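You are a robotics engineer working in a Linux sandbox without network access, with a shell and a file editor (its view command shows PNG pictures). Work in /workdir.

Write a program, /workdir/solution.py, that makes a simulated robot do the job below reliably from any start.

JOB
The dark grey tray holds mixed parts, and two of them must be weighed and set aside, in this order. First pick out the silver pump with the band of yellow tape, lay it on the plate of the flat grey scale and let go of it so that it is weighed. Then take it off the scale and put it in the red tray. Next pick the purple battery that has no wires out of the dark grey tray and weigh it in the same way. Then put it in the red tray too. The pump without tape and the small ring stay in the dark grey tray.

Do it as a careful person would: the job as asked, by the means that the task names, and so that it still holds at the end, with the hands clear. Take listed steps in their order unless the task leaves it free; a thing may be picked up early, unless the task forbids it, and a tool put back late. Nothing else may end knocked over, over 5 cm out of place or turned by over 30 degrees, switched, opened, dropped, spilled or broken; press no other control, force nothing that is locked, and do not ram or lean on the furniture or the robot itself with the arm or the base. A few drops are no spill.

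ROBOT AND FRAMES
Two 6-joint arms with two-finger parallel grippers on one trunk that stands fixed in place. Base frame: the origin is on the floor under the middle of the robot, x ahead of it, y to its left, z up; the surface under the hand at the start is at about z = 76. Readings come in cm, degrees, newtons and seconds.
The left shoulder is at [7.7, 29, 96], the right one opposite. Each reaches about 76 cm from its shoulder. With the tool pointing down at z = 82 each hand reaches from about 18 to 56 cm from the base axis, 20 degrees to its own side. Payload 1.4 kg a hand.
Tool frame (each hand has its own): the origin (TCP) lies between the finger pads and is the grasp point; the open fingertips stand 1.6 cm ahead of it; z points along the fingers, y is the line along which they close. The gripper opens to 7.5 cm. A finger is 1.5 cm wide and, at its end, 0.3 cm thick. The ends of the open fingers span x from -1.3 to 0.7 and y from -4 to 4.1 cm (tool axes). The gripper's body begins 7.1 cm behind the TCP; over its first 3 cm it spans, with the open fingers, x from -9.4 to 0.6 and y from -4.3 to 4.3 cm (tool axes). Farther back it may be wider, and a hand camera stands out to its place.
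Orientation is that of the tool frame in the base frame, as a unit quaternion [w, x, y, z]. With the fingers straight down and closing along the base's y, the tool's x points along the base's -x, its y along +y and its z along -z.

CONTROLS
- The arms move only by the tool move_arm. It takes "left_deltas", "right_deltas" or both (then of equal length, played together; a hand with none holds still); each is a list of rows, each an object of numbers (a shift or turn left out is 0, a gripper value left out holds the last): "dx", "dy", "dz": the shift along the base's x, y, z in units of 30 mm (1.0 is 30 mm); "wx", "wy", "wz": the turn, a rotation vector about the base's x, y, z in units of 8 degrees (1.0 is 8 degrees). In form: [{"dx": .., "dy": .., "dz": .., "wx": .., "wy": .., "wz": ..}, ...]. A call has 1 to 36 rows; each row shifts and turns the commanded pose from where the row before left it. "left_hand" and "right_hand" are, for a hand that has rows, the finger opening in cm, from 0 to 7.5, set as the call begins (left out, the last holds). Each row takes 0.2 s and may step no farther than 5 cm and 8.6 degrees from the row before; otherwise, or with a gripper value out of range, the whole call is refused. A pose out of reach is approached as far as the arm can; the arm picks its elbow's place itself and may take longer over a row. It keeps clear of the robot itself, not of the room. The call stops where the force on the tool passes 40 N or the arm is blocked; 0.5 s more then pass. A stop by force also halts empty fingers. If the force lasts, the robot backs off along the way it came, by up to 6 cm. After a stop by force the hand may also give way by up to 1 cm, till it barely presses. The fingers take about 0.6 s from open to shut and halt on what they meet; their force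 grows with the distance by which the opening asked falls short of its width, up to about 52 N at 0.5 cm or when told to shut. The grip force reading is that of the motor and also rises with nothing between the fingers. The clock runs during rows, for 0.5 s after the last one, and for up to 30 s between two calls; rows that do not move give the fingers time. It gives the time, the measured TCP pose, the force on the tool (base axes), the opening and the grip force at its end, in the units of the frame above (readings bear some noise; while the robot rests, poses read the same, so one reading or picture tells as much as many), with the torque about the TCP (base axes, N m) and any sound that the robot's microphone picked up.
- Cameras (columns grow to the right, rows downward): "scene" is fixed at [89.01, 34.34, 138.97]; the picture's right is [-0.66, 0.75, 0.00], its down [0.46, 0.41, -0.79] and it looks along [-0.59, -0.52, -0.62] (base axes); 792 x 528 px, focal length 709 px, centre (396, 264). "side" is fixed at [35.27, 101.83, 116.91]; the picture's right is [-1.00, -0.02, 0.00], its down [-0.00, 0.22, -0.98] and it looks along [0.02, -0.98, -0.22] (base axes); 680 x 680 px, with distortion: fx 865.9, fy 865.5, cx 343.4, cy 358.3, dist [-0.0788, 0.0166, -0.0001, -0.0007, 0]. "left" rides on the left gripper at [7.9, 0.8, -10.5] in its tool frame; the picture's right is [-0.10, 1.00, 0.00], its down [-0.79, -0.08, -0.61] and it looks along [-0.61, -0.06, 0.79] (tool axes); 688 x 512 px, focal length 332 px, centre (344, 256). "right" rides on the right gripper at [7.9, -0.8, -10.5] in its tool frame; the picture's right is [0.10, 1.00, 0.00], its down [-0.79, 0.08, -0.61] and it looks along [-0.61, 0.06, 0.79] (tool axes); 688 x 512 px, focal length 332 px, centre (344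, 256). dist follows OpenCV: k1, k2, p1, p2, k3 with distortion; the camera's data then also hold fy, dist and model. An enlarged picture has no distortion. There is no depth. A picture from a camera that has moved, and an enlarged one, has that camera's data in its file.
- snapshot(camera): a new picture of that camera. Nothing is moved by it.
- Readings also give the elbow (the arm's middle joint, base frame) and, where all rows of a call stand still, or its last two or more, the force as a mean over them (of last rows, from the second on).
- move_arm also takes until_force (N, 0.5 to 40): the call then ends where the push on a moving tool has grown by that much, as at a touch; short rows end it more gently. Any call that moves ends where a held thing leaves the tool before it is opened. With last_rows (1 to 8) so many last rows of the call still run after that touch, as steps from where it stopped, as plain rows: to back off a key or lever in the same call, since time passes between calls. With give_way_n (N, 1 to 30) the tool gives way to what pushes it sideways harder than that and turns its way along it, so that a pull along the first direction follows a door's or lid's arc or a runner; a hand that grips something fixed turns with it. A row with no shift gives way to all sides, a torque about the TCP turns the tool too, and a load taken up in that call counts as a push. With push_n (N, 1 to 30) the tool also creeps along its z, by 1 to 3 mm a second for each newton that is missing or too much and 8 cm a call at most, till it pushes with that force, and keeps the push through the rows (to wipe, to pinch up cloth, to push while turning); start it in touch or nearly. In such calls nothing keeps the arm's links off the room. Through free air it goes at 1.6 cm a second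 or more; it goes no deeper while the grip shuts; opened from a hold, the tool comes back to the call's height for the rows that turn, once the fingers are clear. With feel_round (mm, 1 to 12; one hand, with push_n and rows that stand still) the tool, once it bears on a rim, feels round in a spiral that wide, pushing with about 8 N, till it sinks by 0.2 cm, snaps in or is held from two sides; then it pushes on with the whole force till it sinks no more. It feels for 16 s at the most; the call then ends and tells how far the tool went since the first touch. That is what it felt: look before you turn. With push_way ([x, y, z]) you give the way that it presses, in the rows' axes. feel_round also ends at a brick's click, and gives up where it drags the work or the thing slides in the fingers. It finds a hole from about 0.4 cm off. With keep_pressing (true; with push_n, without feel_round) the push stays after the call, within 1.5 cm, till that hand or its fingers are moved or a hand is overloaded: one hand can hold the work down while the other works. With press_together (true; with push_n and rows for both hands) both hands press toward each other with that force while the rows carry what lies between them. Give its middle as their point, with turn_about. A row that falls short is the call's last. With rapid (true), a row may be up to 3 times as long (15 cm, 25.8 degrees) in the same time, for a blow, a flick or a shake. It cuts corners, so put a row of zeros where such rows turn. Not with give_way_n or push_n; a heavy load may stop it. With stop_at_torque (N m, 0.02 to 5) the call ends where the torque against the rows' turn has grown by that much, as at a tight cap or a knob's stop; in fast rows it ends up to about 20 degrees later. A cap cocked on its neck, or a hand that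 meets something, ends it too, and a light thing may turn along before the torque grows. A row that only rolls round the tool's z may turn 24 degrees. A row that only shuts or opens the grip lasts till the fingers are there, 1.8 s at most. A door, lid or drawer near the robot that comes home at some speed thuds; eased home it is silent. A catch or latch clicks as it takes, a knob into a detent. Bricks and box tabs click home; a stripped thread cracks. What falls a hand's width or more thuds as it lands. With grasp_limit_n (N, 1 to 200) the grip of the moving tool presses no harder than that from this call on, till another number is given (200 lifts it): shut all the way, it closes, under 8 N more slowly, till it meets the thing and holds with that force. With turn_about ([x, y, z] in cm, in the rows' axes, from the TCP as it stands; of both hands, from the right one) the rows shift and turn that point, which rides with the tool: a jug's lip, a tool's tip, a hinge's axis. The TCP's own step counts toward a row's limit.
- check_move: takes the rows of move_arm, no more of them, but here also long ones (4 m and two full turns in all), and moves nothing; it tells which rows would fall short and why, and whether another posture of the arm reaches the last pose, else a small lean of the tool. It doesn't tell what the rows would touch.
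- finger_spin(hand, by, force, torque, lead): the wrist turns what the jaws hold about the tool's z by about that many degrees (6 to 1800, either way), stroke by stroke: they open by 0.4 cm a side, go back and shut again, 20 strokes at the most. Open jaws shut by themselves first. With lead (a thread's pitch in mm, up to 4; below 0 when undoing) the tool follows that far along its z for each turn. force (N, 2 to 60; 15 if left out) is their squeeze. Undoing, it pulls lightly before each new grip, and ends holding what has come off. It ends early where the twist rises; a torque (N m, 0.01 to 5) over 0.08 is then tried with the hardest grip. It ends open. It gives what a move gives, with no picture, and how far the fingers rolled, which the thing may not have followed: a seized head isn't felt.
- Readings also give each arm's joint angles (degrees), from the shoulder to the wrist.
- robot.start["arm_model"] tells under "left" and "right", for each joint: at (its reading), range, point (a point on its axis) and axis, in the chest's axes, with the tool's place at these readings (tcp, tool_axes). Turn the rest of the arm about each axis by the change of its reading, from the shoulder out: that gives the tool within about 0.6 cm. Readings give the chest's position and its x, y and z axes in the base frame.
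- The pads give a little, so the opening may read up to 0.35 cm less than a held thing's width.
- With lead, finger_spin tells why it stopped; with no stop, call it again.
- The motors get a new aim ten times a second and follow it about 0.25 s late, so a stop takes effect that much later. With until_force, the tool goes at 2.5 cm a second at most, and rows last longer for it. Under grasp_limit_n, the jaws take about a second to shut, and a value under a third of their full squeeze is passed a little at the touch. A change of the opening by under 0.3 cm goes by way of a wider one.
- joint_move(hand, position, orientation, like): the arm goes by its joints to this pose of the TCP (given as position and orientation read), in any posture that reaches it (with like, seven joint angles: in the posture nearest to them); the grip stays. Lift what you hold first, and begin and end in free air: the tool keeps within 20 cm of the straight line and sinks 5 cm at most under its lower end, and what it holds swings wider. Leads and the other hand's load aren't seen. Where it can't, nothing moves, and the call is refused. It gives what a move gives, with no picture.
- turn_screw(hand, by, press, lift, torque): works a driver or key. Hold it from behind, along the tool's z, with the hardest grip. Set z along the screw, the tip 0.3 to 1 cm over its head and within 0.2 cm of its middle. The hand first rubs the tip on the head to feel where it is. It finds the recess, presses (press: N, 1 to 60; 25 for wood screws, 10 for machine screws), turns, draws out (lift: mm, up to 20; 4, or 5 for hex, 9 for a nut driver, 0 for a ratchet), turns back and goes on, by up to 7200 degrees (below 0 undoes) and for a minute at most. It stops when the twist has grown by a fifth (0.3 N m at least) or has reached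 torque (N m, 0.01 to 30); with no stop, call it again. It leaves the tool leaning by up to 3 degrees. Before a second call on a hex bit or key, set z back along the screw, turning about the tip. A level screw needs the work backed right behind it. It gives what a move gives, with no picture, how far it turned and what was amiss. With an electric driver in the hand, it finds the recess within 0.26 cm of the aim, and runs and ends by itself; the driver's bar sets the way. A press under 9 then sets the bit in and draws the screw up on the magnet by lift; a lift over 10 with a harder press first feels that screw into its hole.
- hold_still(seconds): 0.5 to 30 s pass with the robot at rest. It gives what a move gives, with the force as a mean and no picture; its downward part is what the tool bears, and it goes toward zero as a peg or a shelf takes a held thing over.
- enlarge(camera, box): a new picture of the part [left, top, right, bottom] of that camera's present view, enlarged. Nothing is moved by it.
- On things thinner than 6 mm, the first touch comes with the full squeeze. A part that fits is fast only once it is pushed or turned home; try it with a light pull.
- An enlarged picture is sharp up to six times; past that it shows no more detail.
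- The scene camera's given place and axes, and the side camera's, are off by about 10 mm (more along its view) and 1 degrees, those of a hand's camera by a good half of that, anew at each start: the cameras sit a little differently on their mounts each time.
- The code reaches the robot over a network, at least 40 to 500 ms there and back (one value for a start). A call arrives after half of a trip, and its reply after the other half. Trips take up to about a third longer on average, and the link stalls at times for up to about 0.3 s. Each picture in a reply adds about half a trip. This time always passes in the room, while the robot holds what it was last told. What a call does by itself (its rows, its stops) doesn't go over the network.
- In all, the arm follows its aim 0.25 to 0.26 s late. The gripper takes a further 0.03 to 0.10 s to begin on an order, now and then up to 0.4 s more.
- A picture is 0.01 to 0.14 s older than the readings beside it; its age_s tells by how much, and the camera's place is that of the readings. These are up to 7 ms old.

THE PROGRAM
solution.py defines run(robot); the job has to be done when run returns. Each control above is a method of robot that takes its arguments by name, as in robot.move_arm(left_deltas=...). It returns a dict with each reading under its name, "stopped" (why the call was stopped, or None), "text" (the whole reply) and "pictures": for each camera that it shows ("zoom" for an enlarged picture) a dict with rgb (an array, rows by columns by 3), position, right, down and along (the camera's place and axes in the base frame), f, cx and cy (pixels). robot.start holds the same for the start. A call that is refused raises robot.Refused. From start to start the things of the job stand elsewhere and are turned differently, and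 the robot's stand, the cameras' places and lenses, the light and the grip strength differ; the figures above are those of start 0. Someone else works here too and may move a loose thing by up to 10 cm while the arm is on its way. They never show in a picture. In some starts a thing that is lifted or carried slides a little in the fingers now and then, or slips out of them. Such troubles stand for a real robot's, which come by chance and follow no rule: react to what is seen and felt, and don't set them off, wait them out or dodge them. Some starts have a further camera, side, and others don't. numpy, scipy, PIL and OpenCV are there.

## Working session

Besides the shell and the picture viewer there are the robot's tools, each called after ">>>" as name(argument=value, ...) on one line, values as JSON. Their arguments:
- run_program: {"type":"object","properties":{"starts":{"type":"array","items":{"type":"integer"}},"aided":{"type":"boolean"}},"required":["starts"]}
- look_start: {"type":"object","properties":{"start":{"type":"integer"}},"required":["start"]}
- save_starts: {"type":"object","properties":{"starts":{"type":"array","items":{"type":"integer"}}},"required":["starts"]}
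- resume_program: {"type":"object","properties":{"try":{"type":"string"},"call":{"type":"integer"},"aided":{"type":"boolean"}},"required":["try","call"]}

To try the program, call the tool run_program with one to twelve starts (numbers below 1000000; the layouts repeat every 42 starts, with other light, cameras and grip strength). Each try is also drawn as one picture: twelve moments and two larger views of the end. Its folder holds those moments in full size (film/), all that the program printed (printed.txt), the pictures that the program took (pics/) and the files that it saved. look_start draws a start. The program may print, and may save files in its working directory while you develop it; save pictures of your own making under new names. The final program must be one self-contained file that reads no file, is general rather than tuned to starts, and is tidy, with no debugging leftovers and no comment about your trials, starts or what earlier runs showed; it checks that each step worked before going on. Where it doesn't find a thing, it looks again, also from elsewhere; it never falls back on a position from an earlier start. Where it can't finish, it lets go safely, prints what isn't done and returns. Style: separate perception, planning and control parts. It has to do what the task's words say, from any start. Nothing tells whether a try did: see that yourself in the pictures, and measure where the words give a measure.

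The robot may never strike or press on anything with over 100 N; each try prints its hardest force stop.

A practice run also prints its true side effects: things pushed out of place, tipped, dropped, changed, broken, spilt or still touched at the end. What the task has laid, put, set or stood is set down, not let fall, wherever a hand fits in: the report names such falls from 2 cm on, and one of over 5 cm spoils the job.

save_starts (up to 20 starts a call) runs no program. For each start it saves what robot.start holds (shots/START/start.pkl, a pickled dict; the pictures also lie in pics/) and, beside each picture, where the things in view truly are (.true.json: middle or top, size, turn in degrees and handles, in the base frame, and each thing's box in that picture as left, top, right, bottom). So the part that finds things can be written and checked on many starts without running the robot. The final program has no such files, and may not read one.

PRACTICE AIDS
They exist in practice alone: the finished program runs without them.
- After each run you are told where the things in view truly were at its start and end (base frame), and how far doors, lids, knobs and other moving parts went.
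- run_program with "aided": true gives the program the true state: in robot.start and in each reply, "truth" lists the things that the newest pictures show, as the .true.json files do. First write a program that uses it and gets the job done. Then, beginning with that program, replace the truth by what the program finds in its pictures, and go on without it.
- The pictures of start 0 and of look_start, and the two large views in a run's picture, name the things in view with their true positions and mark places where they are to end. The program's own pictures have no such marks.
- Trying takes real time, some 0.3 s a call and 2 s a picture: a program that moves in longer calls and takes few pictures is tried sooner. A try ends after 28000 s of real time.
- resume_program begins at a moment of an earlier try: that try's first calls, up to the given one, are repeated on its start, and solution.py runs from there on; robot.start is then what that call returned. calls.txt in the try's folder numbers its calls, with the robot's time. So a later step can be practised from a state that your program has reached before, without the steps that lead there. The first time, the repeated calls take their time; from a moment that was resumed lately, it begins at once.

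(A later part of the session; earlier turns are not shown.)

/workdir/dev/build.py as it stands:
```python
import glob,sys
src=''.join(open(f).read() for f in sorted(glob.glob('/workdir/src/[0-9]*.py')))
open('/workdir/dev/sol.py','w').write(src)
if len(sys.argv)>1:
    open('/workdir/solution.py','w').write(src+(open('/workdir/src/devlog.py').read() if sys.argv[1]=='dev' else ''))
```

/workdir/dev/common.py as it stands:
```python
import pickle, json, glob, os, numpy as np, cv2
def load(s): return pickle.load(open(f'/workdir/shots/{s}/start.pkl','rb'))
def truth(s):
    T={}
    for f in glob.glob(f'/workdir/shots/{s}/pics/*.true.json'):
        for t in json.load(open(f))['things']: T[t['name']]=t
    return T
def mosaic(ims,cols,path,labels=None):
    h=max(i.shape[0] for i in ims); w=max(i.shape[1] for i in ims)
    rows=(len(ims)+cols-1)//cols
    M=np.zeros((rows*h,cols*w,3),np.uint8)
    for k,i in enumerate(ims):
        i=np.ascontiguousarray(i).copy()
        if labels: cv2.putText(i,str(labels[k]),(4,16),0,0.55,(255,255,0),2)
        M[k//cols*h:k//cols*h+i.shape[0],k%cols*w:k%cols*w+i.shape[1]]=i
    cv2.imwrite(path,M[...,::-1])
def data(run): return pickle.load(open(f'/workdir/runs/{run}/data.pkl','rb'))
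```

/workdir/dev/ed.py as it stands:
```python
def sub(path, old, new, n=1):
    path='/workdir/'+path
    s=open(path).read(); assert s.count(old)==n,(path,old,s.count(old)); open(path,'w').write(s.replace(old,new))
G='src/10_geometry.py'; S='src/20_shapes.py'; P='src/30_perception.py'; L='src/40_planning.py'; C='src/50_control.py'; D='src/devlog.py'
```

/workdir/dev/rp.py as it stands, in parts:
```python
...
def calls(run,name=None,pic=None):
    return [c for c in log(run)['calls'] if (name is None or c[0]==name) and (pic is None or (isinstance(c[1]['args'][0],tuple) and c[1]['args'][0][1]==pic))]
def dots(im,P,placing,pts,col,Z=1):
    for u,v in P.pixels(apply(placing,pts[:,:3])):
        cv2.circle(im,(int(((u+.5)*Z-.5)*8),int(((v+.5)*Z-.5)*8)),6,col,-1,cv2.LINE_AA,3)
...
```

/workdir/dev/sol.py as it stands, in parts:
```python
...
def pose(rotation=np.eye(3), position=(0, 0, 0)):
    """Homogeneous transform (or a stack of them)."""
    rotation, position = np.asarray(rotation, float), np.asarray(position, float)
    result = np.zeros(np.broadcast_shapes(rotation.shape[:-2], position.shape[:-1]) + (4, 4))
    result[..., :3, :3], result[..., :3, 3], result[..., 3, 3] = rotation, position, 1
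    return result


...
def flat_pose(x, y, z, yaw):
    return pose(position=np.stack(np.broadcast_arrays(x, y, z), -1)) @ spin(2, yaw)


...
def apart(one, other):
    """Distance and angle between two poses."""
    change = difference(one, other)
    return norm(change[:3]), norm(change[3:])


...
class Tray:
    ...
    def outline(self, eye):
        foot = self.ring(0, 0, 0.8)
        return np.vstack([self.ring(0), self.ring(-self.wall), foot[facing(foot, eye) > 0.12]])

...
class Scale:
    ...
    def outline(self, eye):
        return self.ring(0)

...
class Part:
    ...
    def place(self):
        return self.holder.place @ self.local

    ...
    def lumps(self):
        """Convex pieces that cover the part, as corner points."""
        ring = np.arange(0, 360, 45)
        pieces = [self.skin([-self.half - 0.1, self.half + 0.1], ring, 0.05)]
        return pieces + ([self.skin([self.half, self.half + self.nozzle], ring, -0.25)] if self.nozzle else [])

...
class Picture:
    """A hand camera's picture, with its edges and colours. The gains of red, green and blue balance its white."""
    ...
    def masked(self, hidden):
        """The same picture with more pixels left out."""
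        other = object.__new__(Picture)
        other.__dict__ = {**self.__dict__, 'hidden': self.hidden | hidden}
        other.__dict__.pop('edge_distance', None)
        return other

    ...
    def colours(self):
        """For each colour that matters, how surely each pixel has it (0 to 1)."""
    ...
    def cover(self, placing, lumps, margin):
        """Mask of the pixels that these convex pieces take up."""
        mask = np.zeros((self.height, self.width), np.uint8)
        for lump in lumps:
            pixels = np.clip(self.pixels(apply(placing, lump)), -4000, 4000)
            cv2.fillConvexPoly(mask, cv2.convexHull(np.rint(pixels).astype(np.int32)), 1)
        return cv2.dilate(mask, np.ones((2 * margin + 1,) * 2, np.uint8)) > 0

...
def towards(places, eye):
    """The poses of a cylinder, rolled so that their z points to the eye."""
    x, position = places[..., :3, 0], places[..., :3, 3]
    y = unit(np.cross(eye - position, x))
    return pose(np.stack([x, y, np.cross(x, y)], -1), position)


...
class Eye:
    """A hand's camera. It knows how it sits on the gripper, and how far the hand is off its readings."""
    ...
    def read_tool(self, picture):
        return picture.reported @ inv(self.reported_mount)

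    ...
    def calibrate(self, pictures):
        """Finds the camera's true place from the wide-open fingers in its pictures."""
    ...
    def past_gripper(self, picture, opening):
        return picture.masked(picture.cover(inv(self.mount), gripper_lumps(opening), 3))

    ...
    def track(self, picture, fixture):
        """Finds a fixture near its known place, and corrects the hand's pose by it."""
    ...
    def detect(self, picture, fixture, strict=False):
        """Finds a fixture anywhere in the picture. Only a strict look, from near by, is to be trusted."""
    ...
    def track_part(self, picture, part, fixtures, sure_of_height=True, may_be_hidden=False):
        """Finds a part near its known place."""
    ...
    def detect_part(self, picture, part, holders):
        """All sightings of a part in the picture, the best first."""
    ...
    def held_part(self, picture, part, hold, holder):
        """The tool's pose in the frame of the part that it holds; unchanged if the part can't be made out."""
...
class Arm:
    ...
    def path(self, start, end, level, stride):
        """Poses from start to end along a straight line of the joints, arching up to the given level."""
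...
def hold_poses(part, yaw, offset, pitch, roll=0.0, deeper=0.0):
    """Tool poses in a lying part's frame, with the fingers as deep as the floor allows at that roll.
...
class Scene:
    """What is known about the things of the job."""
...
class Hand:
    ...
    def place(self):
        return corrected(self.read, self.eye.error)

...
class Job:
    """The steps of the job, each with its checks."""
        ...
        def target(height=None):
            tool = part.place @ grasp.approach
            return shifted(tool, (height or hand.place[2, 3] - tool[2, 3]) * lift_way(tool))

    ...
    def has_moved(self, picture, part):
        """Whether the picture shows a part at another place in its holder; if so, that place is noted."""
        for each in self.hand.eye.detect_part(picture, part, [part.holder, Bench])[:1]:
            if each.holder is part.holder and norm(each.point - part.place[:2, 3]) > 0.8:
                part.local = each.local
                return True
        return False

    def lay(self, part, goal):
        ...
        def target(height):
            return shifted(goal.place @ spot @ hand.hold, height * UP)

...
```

```bash
cd /workdir/dev; cat > off.py <<'EOF'
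"""Offline access to the pictures of a run made with the final build."""
from common import *; from sol import *; import sol
np.set_printoptions(precision=2,suppress=True,linewidth=220)
def fshot(p):
    s=json.load(open(p[:-4]+'.json')); s['rgb']=cv2.imread(p)[...,::-1].copy(); return s
def timeline(run):
    d=f'/workdir/runs/{run}'; calls=[l.split() for l in open(d+'/calls.txt')]
    pics=sorted(p for p in glob.glob(d+'/pics/*.png') if not os.path.basename(p).startswith('000'))
    return [(float(c[1]),p) for p,c in zip(pics,[c for c in calls if c[3] in('snapshot','enlarge')])]
_S0=None
def eye_of(run,name):
    global _S0
    _S0=_S0 or load(10001)
    w,x,y,z=_S0[name+'_orientation']; tool=pose(Rotation.from_quat([x,y,z,w]).as_matrix(),_S0[name+'_position'])
    mount=inv(tool)@Picture(_S0['pictures'][name]).reported
    s=fshot(f'/workdir/runs/{run}/pics/000_{name}.png'); P=Picture(s)
    e=Eye(P.reported@inv(mount),P)
    second=next(p for t,p in timeline(run) if name in p)
    e.calibrate([Picture(s,e.gains),Picture(fshot(second),e.gains)]); return e
def pp(T): return '(%.2f %.2f %.2f y%.1f p%.1f)' % (*T[:3, 3], np.degrees(np.arctan2(T[1,0],T[0,0])), np.degrees(np.arcsin(np.clip(T[2, 0], -1, 1))))
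EOF
cat > o1.py <<'EOF'
from off import *
from rp import dots
run='054_start57119'; e=eye_of(run,'right'); sc=Scene(); pump,bat=sc.parts; T=timeline(run)
print(e.gains)
get=lambda t:Picture(fshot(min(T,key=lambda x:abs(x[0]-t))[1]),e.gains)
P=e.past_gripper(get(170.9),7.5); print(e.detect(P,sc.target,True),pp(sc.target.place))
s=e.detect_part(P,pump,[sc.target,Bench])[0]; print(pp(s.local))
F=[]; _f=sol.fit
def f(*a,**k):
    r=_f(*a,**k); F.append('%.0f/%.0f/%.0f s%.2f %s'%(100*r.support,100*r.tint,100*r.shown,r.score,r.change)); return r
sol.fit=f
tool=e.read_tool(get(264.4)); pitch=np.degrees(np.arcsin(tool[2,0])); print('pitch',pitch)
hold=hold_poses(bat,0,0,abs(pitch)); ims=[];lab=[]
for t in (287.4,292.0,294.6,297.1,299.6,302.3,304.2,306.7,309.2,311.7,314.4,316.4,318.6,321.0):
    P=get(t); F.clear(); new=e.held_part(P,bat,hold,Bench); print(t,'turn %.1f'%apart(new,hold)[1],pp(inv(new)),F); hold=new
    im=cv2.resize(fshot(min(T,key=lambda x:abs(x[0]-t))[1])['rgb'],None,fx=2.5,fy=2.5,interpolation=cv2.INTER_CUBIC)
    pl=inv(e.mount)@towards(inv(hold),e.mount[:3,3]); dots(im,P,pl,bat.outline(inv(pl)[:3,3]),(0,255,0),2.5)
    ims.append(im[380:700,800:1060]); lab.append(t)
    Q=e.past_gripper(P,1.3); Q=Q.masked(Q.cover(inv(hold@e.mount),bat.lumps(),8))
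    print('    ',e.track(Q,sc.target),[pp(x.local) for x in e.detect_part(Q,pump,[sc.target,Bench])])
mosaic(ims,7,'/tmp/a.png',lab)
EOF
python3 o1.py
```

```text
(np.float32(1.0066212), 1, np.float32(0.9934223))
True (37.82 -33.60 76.00 y85.7 p0.0)
(-1.19 -1.31 1.50 y-15.4 p0.0)
pitch -31.291400740104574
287.4 turn 2.6 (0.31 -0.01 1.85 y-179.3 p28.7) ['64/82/100 s1.03 [-0.04 -0.01 -0.54 -0.58 -2.54]', '68/83/100 s1.07 [ 0.1   0.02 -0.67 -0.28 -1.57]']
     False []
292.0 turn 1.5 (0.41 -0.01 1.82 y-179.5 p30.3) ['67/78/100 s1.03 [-0.1  -0.   -0.02  0.11  1.54]', '67/79/100 s1.04 [-0.11 -0.   -0.01  0.11  1.65]']
     True ['(-3.54 -0.54 1.50 y164.2 p-0.0)']
294.6 turn 1.0 (0.44 -0.02 1.80 y-179.1 p31.2) ['52/75/100 s0.91 [-0.04 -0.01 -0.01 -0.32  0.95]', '69/78/100 s0.94 [-0.02  0.04 -0.61  0.88 15.38]']
     True ['(-1.19 -1.37 1.51 y-17.1 p-0.0)']
297.1 turn 1.1 (0.41 -0.01 1.80 y-179.3 p30.1) ['69/78/100 s1.06 [ 0.03  0.01  0.02  0.21 -1.1 ]', '69/78/100 s1.05 [ 0.03  0.01  0.02  0.21 -1.15]']
     True ['(-3.63 -0.55 1.50 y164.5 p-0.0)']
299.6 turn 0.9 (0.45 -0.03 1.74 y-179.0 p30.9) ['56/73/100 s0.92 [-0.07 -0.01  0.03 -0.25  0.82]', '72/77/100 s0.94 [-0.1   0.04 -0.57  1.01 15.21]']
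     True ['(-1.17 -1.38 1.51 y-16.7 p-0.0)']
302.3 turn 0.0 (0.45 -0.03 1.74 y-179.0 p30.9) ['49/74/100 s0.89 [ 0.   -0.01  0.01 -0.11 -0.42]', '72/75/100 s0.93 [-0.12  0.03 -0.57  0.88 15.31]']
     True ['(-1.17 -1.39 1.50 y-16.6 p-0.0)']
304.2 turn 0.6 (0.44 -0.02 1.75 y-179.2 p30.4) ['67/78/100 s1.03 [ 0.01  0.   -0.    0.18 -0.57]', '67/78/100 s1.03 [ 0.02  0.   -0.    0.17 -0.6 ]']
     True ['(-1.05 -1.40 1.50 y-16.8 p-0.0)']
306.7 turn 0.0 (0.44 -0.02 1.75 y-179.2 p30.4) ['48/74/100 s0.88 [-0.01 -0.01 -0.02 -0.28  0.76]', '51/78/100 s0.89 [-0.17  0.04 -0.6   1.11 17.5 ]']
     True ['(-1.14 -1.39 1.50 y-16.3 p-0.0)']
309.2 turn 0.2 (0.43 -0.02 1.77 y-179.3 p30.2) ['68/79/100 s1.04 [ 0.02  0.   -0.01  0.05 -0.21]', '68/79/100 s1.05 [ 0.02  0.   -0.01  0.05 -0.22]']
     True ['(-1.16 -1.29 1.50 y-15.5 p0.0)']
311.7 turn 0.4 (0.42 -0.03 1.76 y-179.0 p29.9) ['57/73/100 s0.93 [-0.   -0.01  0.01 -0.25 -0.25]', '68/77/100 s0.96 [ 0.01  0.05 -0.61  1.22 14.99]']
     True ['(-1.14 -1.40 1.50 y-16.4 p-0.0)']
314.4 turn 0.2 (0.42 -0.03 1.77 y-178.9 p29.9) ['56/72/100 s0.94 [ 0.01 -0.   -0.01 -0.15 -0.07]', '59/76/100 s0.90 [-0.11  0.02 -0.55  0.6  15.63]']
     True ['(-1.14 -1.41 1.50 y-16.3 p-0.0)']
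316.4 turn 0.5 (0.44 -0.02 1.75 y-179.2 p30.3) ['68/79/100 s1.03 [-0.03  0.01  0.01  0.28  0.46]', '68/79/100 s1.03 [-0.04  0.01  0.01  0.29  0.49]']
     True ['(-3.82 -0.55 1.50 y164.5 p-0.0)']
318.6 turn 0.2 (0.45 -0.02 1.73 y-179.3 p30.5) ['67/79/100 s1.06 [-0.02  0.    0.01  0.1   0.16]', '65/79/100 s1.06 [-0.03  0.    0.02  0.1   0.18]']
     True ['(-3.87 -0.57 1.51 y164.5 p-0.0)']
321.0 turn 1.0 (0.37 0.01 1.85 y179.9 p29.8) ['75/80/100 s1.13 [ 0.13  0.03 -0.06  0.73 -0.64]', '75/80/100 s1.15 [ 0.17  0.04 -0.08  0.71 -0.76]']
     True ['(-1.15 -1.32 1.52 y-15.4 p-0.1)']
```

View /tmp/a.png

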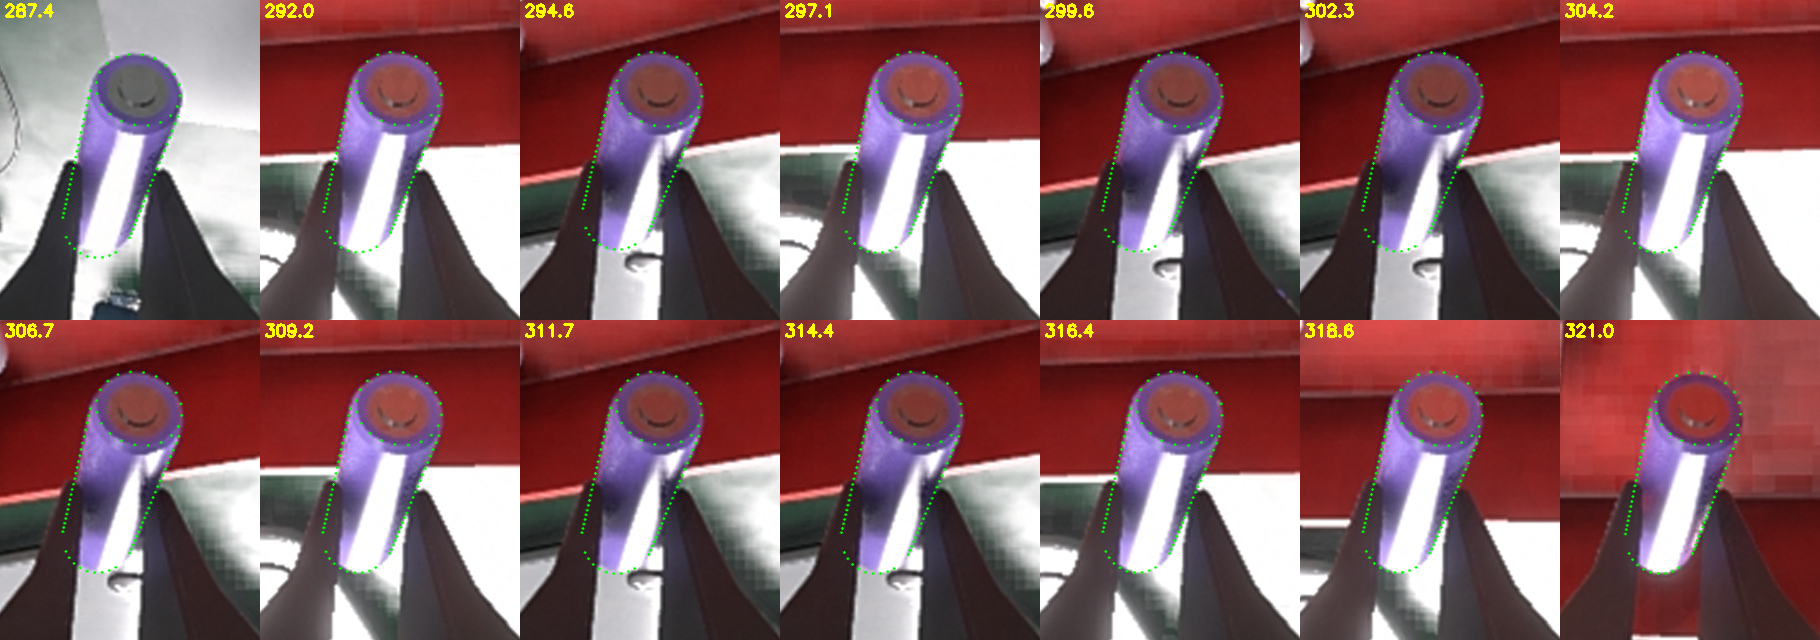

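```bash
cd /workdir/dev; python3 - <<'EOF'
from ed import *
sub(C,'''        """Whether the picture shows a part at another place in its holder; if so, that place is noted."""
        for each in self.hand.eye.detect_part(picture, part, [part.holder, Bench])[:1]:
            if each.holder is part.holder and norm(each.point - part.place[:2, 3]) > 0.8:
                part.local = each.local
                return True
        return False
''','''        """Notes where the picture shows a part in its holder, and tells whether that is another place than before."""
        eye, before = self.hand.eye, part.local
        if not eye.track_part(picture, part, [part.holder]):
            for each in eye.detect_part(picture, part, [part.holder, Bench])[:1]:
                if each.holder is part.holder:
                    part.local = each.local
        return apart(part.local, before)[0] > 0.8
''')
EOF
python3 build.py
cat > o2.py <<'EOF'
from off import *
import types,sys
from multiprocessing import Pool
def one(run):
    d=f'/workdir/runs/{run}'; calls=[l.split() for l in open(d+'/calls.txt')]; T=timeline(run)
    w=[float(c[1]) for k,c in enumerate(calls) if c[3]=='hold_still' and calls[k-2][3]!='hold_still' and calls[k+2][3]!='hold_still']
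    if len(w)!=5: return run+' skip'
    e=eye_of(run,'right'); sc=Scene(); pump,bat=sc.parts
    p=next(p for t,p in T if t>=w[1])
    if 'right' not in p: return run+' left'
    P=e.past_gripper(Picture(fshot(p),e.gains),7.5)
    if not e.detect(P,sc.target,True): return run+' no tray'
    s=e.detect_part(P,pump,[sc.target,Bench])[0]; pump.holder=s.holder
    for t,p in T:
        if w[2]<t<w[3] and 'right' in p:
            P=Picture(fshot(p),e.gains)
            if P.colours['red'][:250,150:550].mean()<0.35: continue
            pitch=np.degrees(np.arcsin(e.read_tool(P)[2,0])); hold=hold_poses(bat,0,0,abs(pitch))
            Q=e.past_gripper(P,1.3); Q=Q.masked(Q.cover(inv(hold@e.mount),bat.lumps(),8))
            if not e.track(Q,sc.target): continue
            job=types.SimpleNamespace(hand=types.SimpleNamespace(eye=e)); out=[]
            old=[norm(x.local[:2,3]-s.local[:2,3])>0.8 for x in e.detect_part(Q,pump,[sc.target,Bench])[:1]]
            for dx,dy in ((0,0),(0,1.5),(0,-1.5),(0,3),(0,-3),(1.5,0),(-1.5,0),(3,0)):
                pump.local=s.local@flat_pose(dx,dy,0,0); m=Job.has_moved(job,Q,pump); err=apart(pump.local,s.local)[0]
                again=Job.has_moved(job,Q,pump)
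                out.append('%s%s%.1f'%('M' if m else '-','!' if again else ' ',err))
            return f'{run:18} old={[int(x) for x in old]} '+' | '.join(out)
    return run+' none'
runs=sorted(os.path.basename(p) for r in ('054','053','047','046') for p in glob.glob(f'/workdir/runs/{r}_*'))
with Pool(4) as p:
    for l in p.imap(one,runs): print(l,flush=True)
EOF
nproc; OMP_NUM_THREADS=1 timeout 560 python3 o2.py
```

```text
2
046_start6302      old=[0] - 0.0 | M 0.0 | M 0.0 | M 0.0 | M 0.0 | M 0.0 | M 0.0 | M 0.0
046_start6347      old=[0] - 0.1 | M 0.1 | M 0.1 | M 0.1 | M 0.1 | M 0.1 | M 0.1 | M 0.1
046_start6392      old=[0] - 0.1 | M 0.1 | M 0.1 | M 0.1 | M 0.1 | M 0.1 | M 0.1 | M 0.1
046_start6437      old=[0] - 0.1 | M 0.1 | M 0.1 | M 0.1 | M 0.1 | M 0.1 | M 0.1 | M 0.1
046_start6482      old=[0] - 0.0 | M 0.0 | M 0.0 | M 0.0 | M 0.0 | M 0.1 | M 0.0 | M 0.0
046_start6527      old=[0] - 0.1 | M 0.1 | M 0.1 | M 0.1 | M 0.1 | M 0.1 | M 0.1 | M 0.1
046_start6572      old=[0] - 0.1 | M 0.0 | M 0.1 | M 0.1 | M 0.1 | M 0.0 | M 0.0 | M 0.1
046_start6617      old=[0] - 0.1 | M 0.1 | M 0.0 | M 0.1 | M 0.1 | M 0.1 | M 0.0 | M 0.1
046_start6662      old=[0] - 0.0 | M 0.0 | M 0.0 | M 0.0 | M 0.0 | M 0.0 | M 0.0 | M 0.0
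046_start6708      old=[0] - 0.1 | M 0.1 | M 0.1 | M 0.1 | M 0.1 | M 0.1 | M 0.1 | M 0.1
046_start6751      old=[0] - 0.1 | M 0.1 | M 0.1 | M 0.1 | M 0.1 | M 0.1 | M 0.1 | M 0.1
046_start6796      old=[0] - 0.3 | M 0.3 | M 0.3 | M 0.3 | M 0.3 | M 0.3 | M!0.5 | M 0.3
047_start123457    old=[0] - 0.0 | M 0.0 | M 0.0 | M 0.0 | M 0.0 | M 0.0 | M 0.0 | M 0.0
047_start250001    old=[0] - 0.1 | M 0.1 | M 0.1 | M 0.1 | M 0.1 | M 0.0 | M 0.1 | M 0.1
047_start404041    old=[0] - 0.0 | M 0.0 | M 0.1 | M 0.1 | M 0.1 | M 0.0 | M 0.0 | M 0.1
047_start555777    old=[0] - 0.1 | M 0.0 | M 0.1 | M 0.1 | M 0.1 | M 0.1 | M 0.1 | M 0.1
047_start7595      old=[0] - 0.0 | M 0.0 | M 0.0 | M 0.0 | M 0.0 | M 0.1 | M 0.0 | M 0.0
047_start7639      old=[0] - 0.0 | M 0.0 | M 0.0 | M 0.0 | M 0.0 | M 0.0 | M 0.0 | M 0.0
047_start7682 left
047_start7725      old=[0] - 0.0 | M 0.0 | M 0.0 | M 0.0 | M 0.0 | M 0.1 | M 0.1 | M 0.0
047_start7768      old=[0] - 0.0 | M 0.0 | M 0.1 | M 0.0 | M 0.0 | M 0.0 | M 0.0 | M 0.0
047_start777123 skip
047_start7811      old=[0] - 0.4 | M 0.4 | M 0.4 | M 0.4 | M 0.4 | M 0.4 | M!0.5 | M 0.4
047_start987654    old=[0] - 0.3 | M 0.3 | M 0.3 | M 0.3 | M 0.3 | M 0.4 | M 0.3 | M 0.3
053_start10002     old=[0] - 0.0 | M 0.0 | M 0.1 | M 0.0 | M 0.0 | M 0.0 | M 0.0 | M 0.0
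053_start10006     old=[0] - 0.1 | M 0.1 | M 0.1 | M 0.1 | M 0.1 | M 0.1 | M 0.1 | M 0.1
053_start10014     old=[0] - 0.1 | M 0.1 | M 0.1 | M 0.1 | M 0.1 | M 0.1 | M 0.1 | M 0.1
053_start10022     old=[0] - 0.0 | M 0.0 | M 0.0 | M 0.0 | M 0.0 | M 0.0 | M 0.0 | M 0.0
053_start10032     old=[0] - 0.0 | M 0.0 | M 0.0 | M 0.0 | M 0.0 | M 0.0 | M 0.0 | M 0.0
053_start6708      old=[0] - 0.0 | M 0.0 | M 0.1 | M 0.0 | M 0.0 | M 0.1 | M 0.0 | M 0.0
053_start7639 none
053_start777123    old=[0] - 0.1 | M 0.0 | M 0.1 | M 0.1 | M 0.1 | M 0.1 | M 0.0 | M 0.1
054_start135790    old=[0] - 0.0 | M 0.0 | M 0.0 | M 0.0 | M 0.0 | M 0.0 | M 0.0 | M 0.0
054_start20011     old=[0] - 0.0 | M 0.0 | M 0.1 | M 0.0 | M 0.0 | M 0.0 | M 0.1 | M 0.0
054_start246813    old=[0] - 0.0 | M 0.0 | M 0.0 | M 0.0 | M 0.0 | M 0.0 | M 0.0 | M 0.0
054_start31337     old=[0] - 0.0 | M 0.0 | M 0.0 | M 0.0 | M 0.0 | M 0.0 | M 0.0 | M 0.0
054_start369121    old=[0] - 0.0 | M 0.0 | M 0.0 | M 0.0 | M 0.0 | M 0.0 | M 0.0 | M 0.0
054_start48202     old=[0] - 0.0 | M 0.0 | M 0.0 | M 0.0 | M 0.0 | M 0.0 | M 0.0 | M 0.0
054_start512346    old=[0] - 0.0 | M 0.0 | M 0.1 | M 0.0 | M 0.0 | M 0.0 | M 0.0 | M 0.0
054_start57119     old=[1] - 0.3 | M 0.4 | M 0.3 | M 2.5 | M 2.5 | M 0.4 | M 0.3 | M 2.5
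054_start66604     old=[0] - 0.0 | M 0.0 | M 0.0 | M 0.0 | M 0.0 | M 0.1 | M 0.0 | M 0.0
054_start688001    old=[0] - 0.1 | M 0.1 | M 0.1 | M 0.1 | M 0.1 | M 0.1 | M 0.0 | M 0.1
054_start79993     old=[0] - 0.0 | M 0.0 | M 0.0 | M 0.0 | M 0.0 | M 0.0 | M 0.0 | M 0.0
054_start909091    old=[0] - 0.0 | M 0.0 | M 0.0 | M 0.0 | M 0.0 | M 0.0 | M 0.1 | M 0.0
```

```bash
cd /workdir/dev; python3 build.py final; cd /workdir; rm -rf src_v12; cp -r src src_v12; cp solution.py src_v12/solution_055.py; awk 'length>120' solution.py | wc -l; python3 -c "import solution; print('ok')"; diff src_v11/solution_048.py solution.py; rm -rf __pycache__
```

```text
0
ok
1635,1640c1635,1641
<         """Whether the picture shows a part at another place in its holder; if so, that place is noted."""
<         for each in self.hand.eye.detect_part(picture, part, [part.holder, Bench])[:1]:
<             if each.holder is part.holder and norm(each.point - part.place[:2, 3]) > 0.8:
<                 part.local = each.local
<                 return True
<         return False
---
>         """Notes where the picture shows a part in its holder, and tells whether that is another place than before."""
>         eye, before = self.hand.eye, part.local
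>         if not eye.track_part(picture, part, [part.holder]):
>             for each in eye.detect_part(picture, part, [part.holder, Bench])[:1]:
>                 if each.holder is part.holder:
>                     part.local = each.local
>         return apart(part.local, before)[0] > 0.8
```

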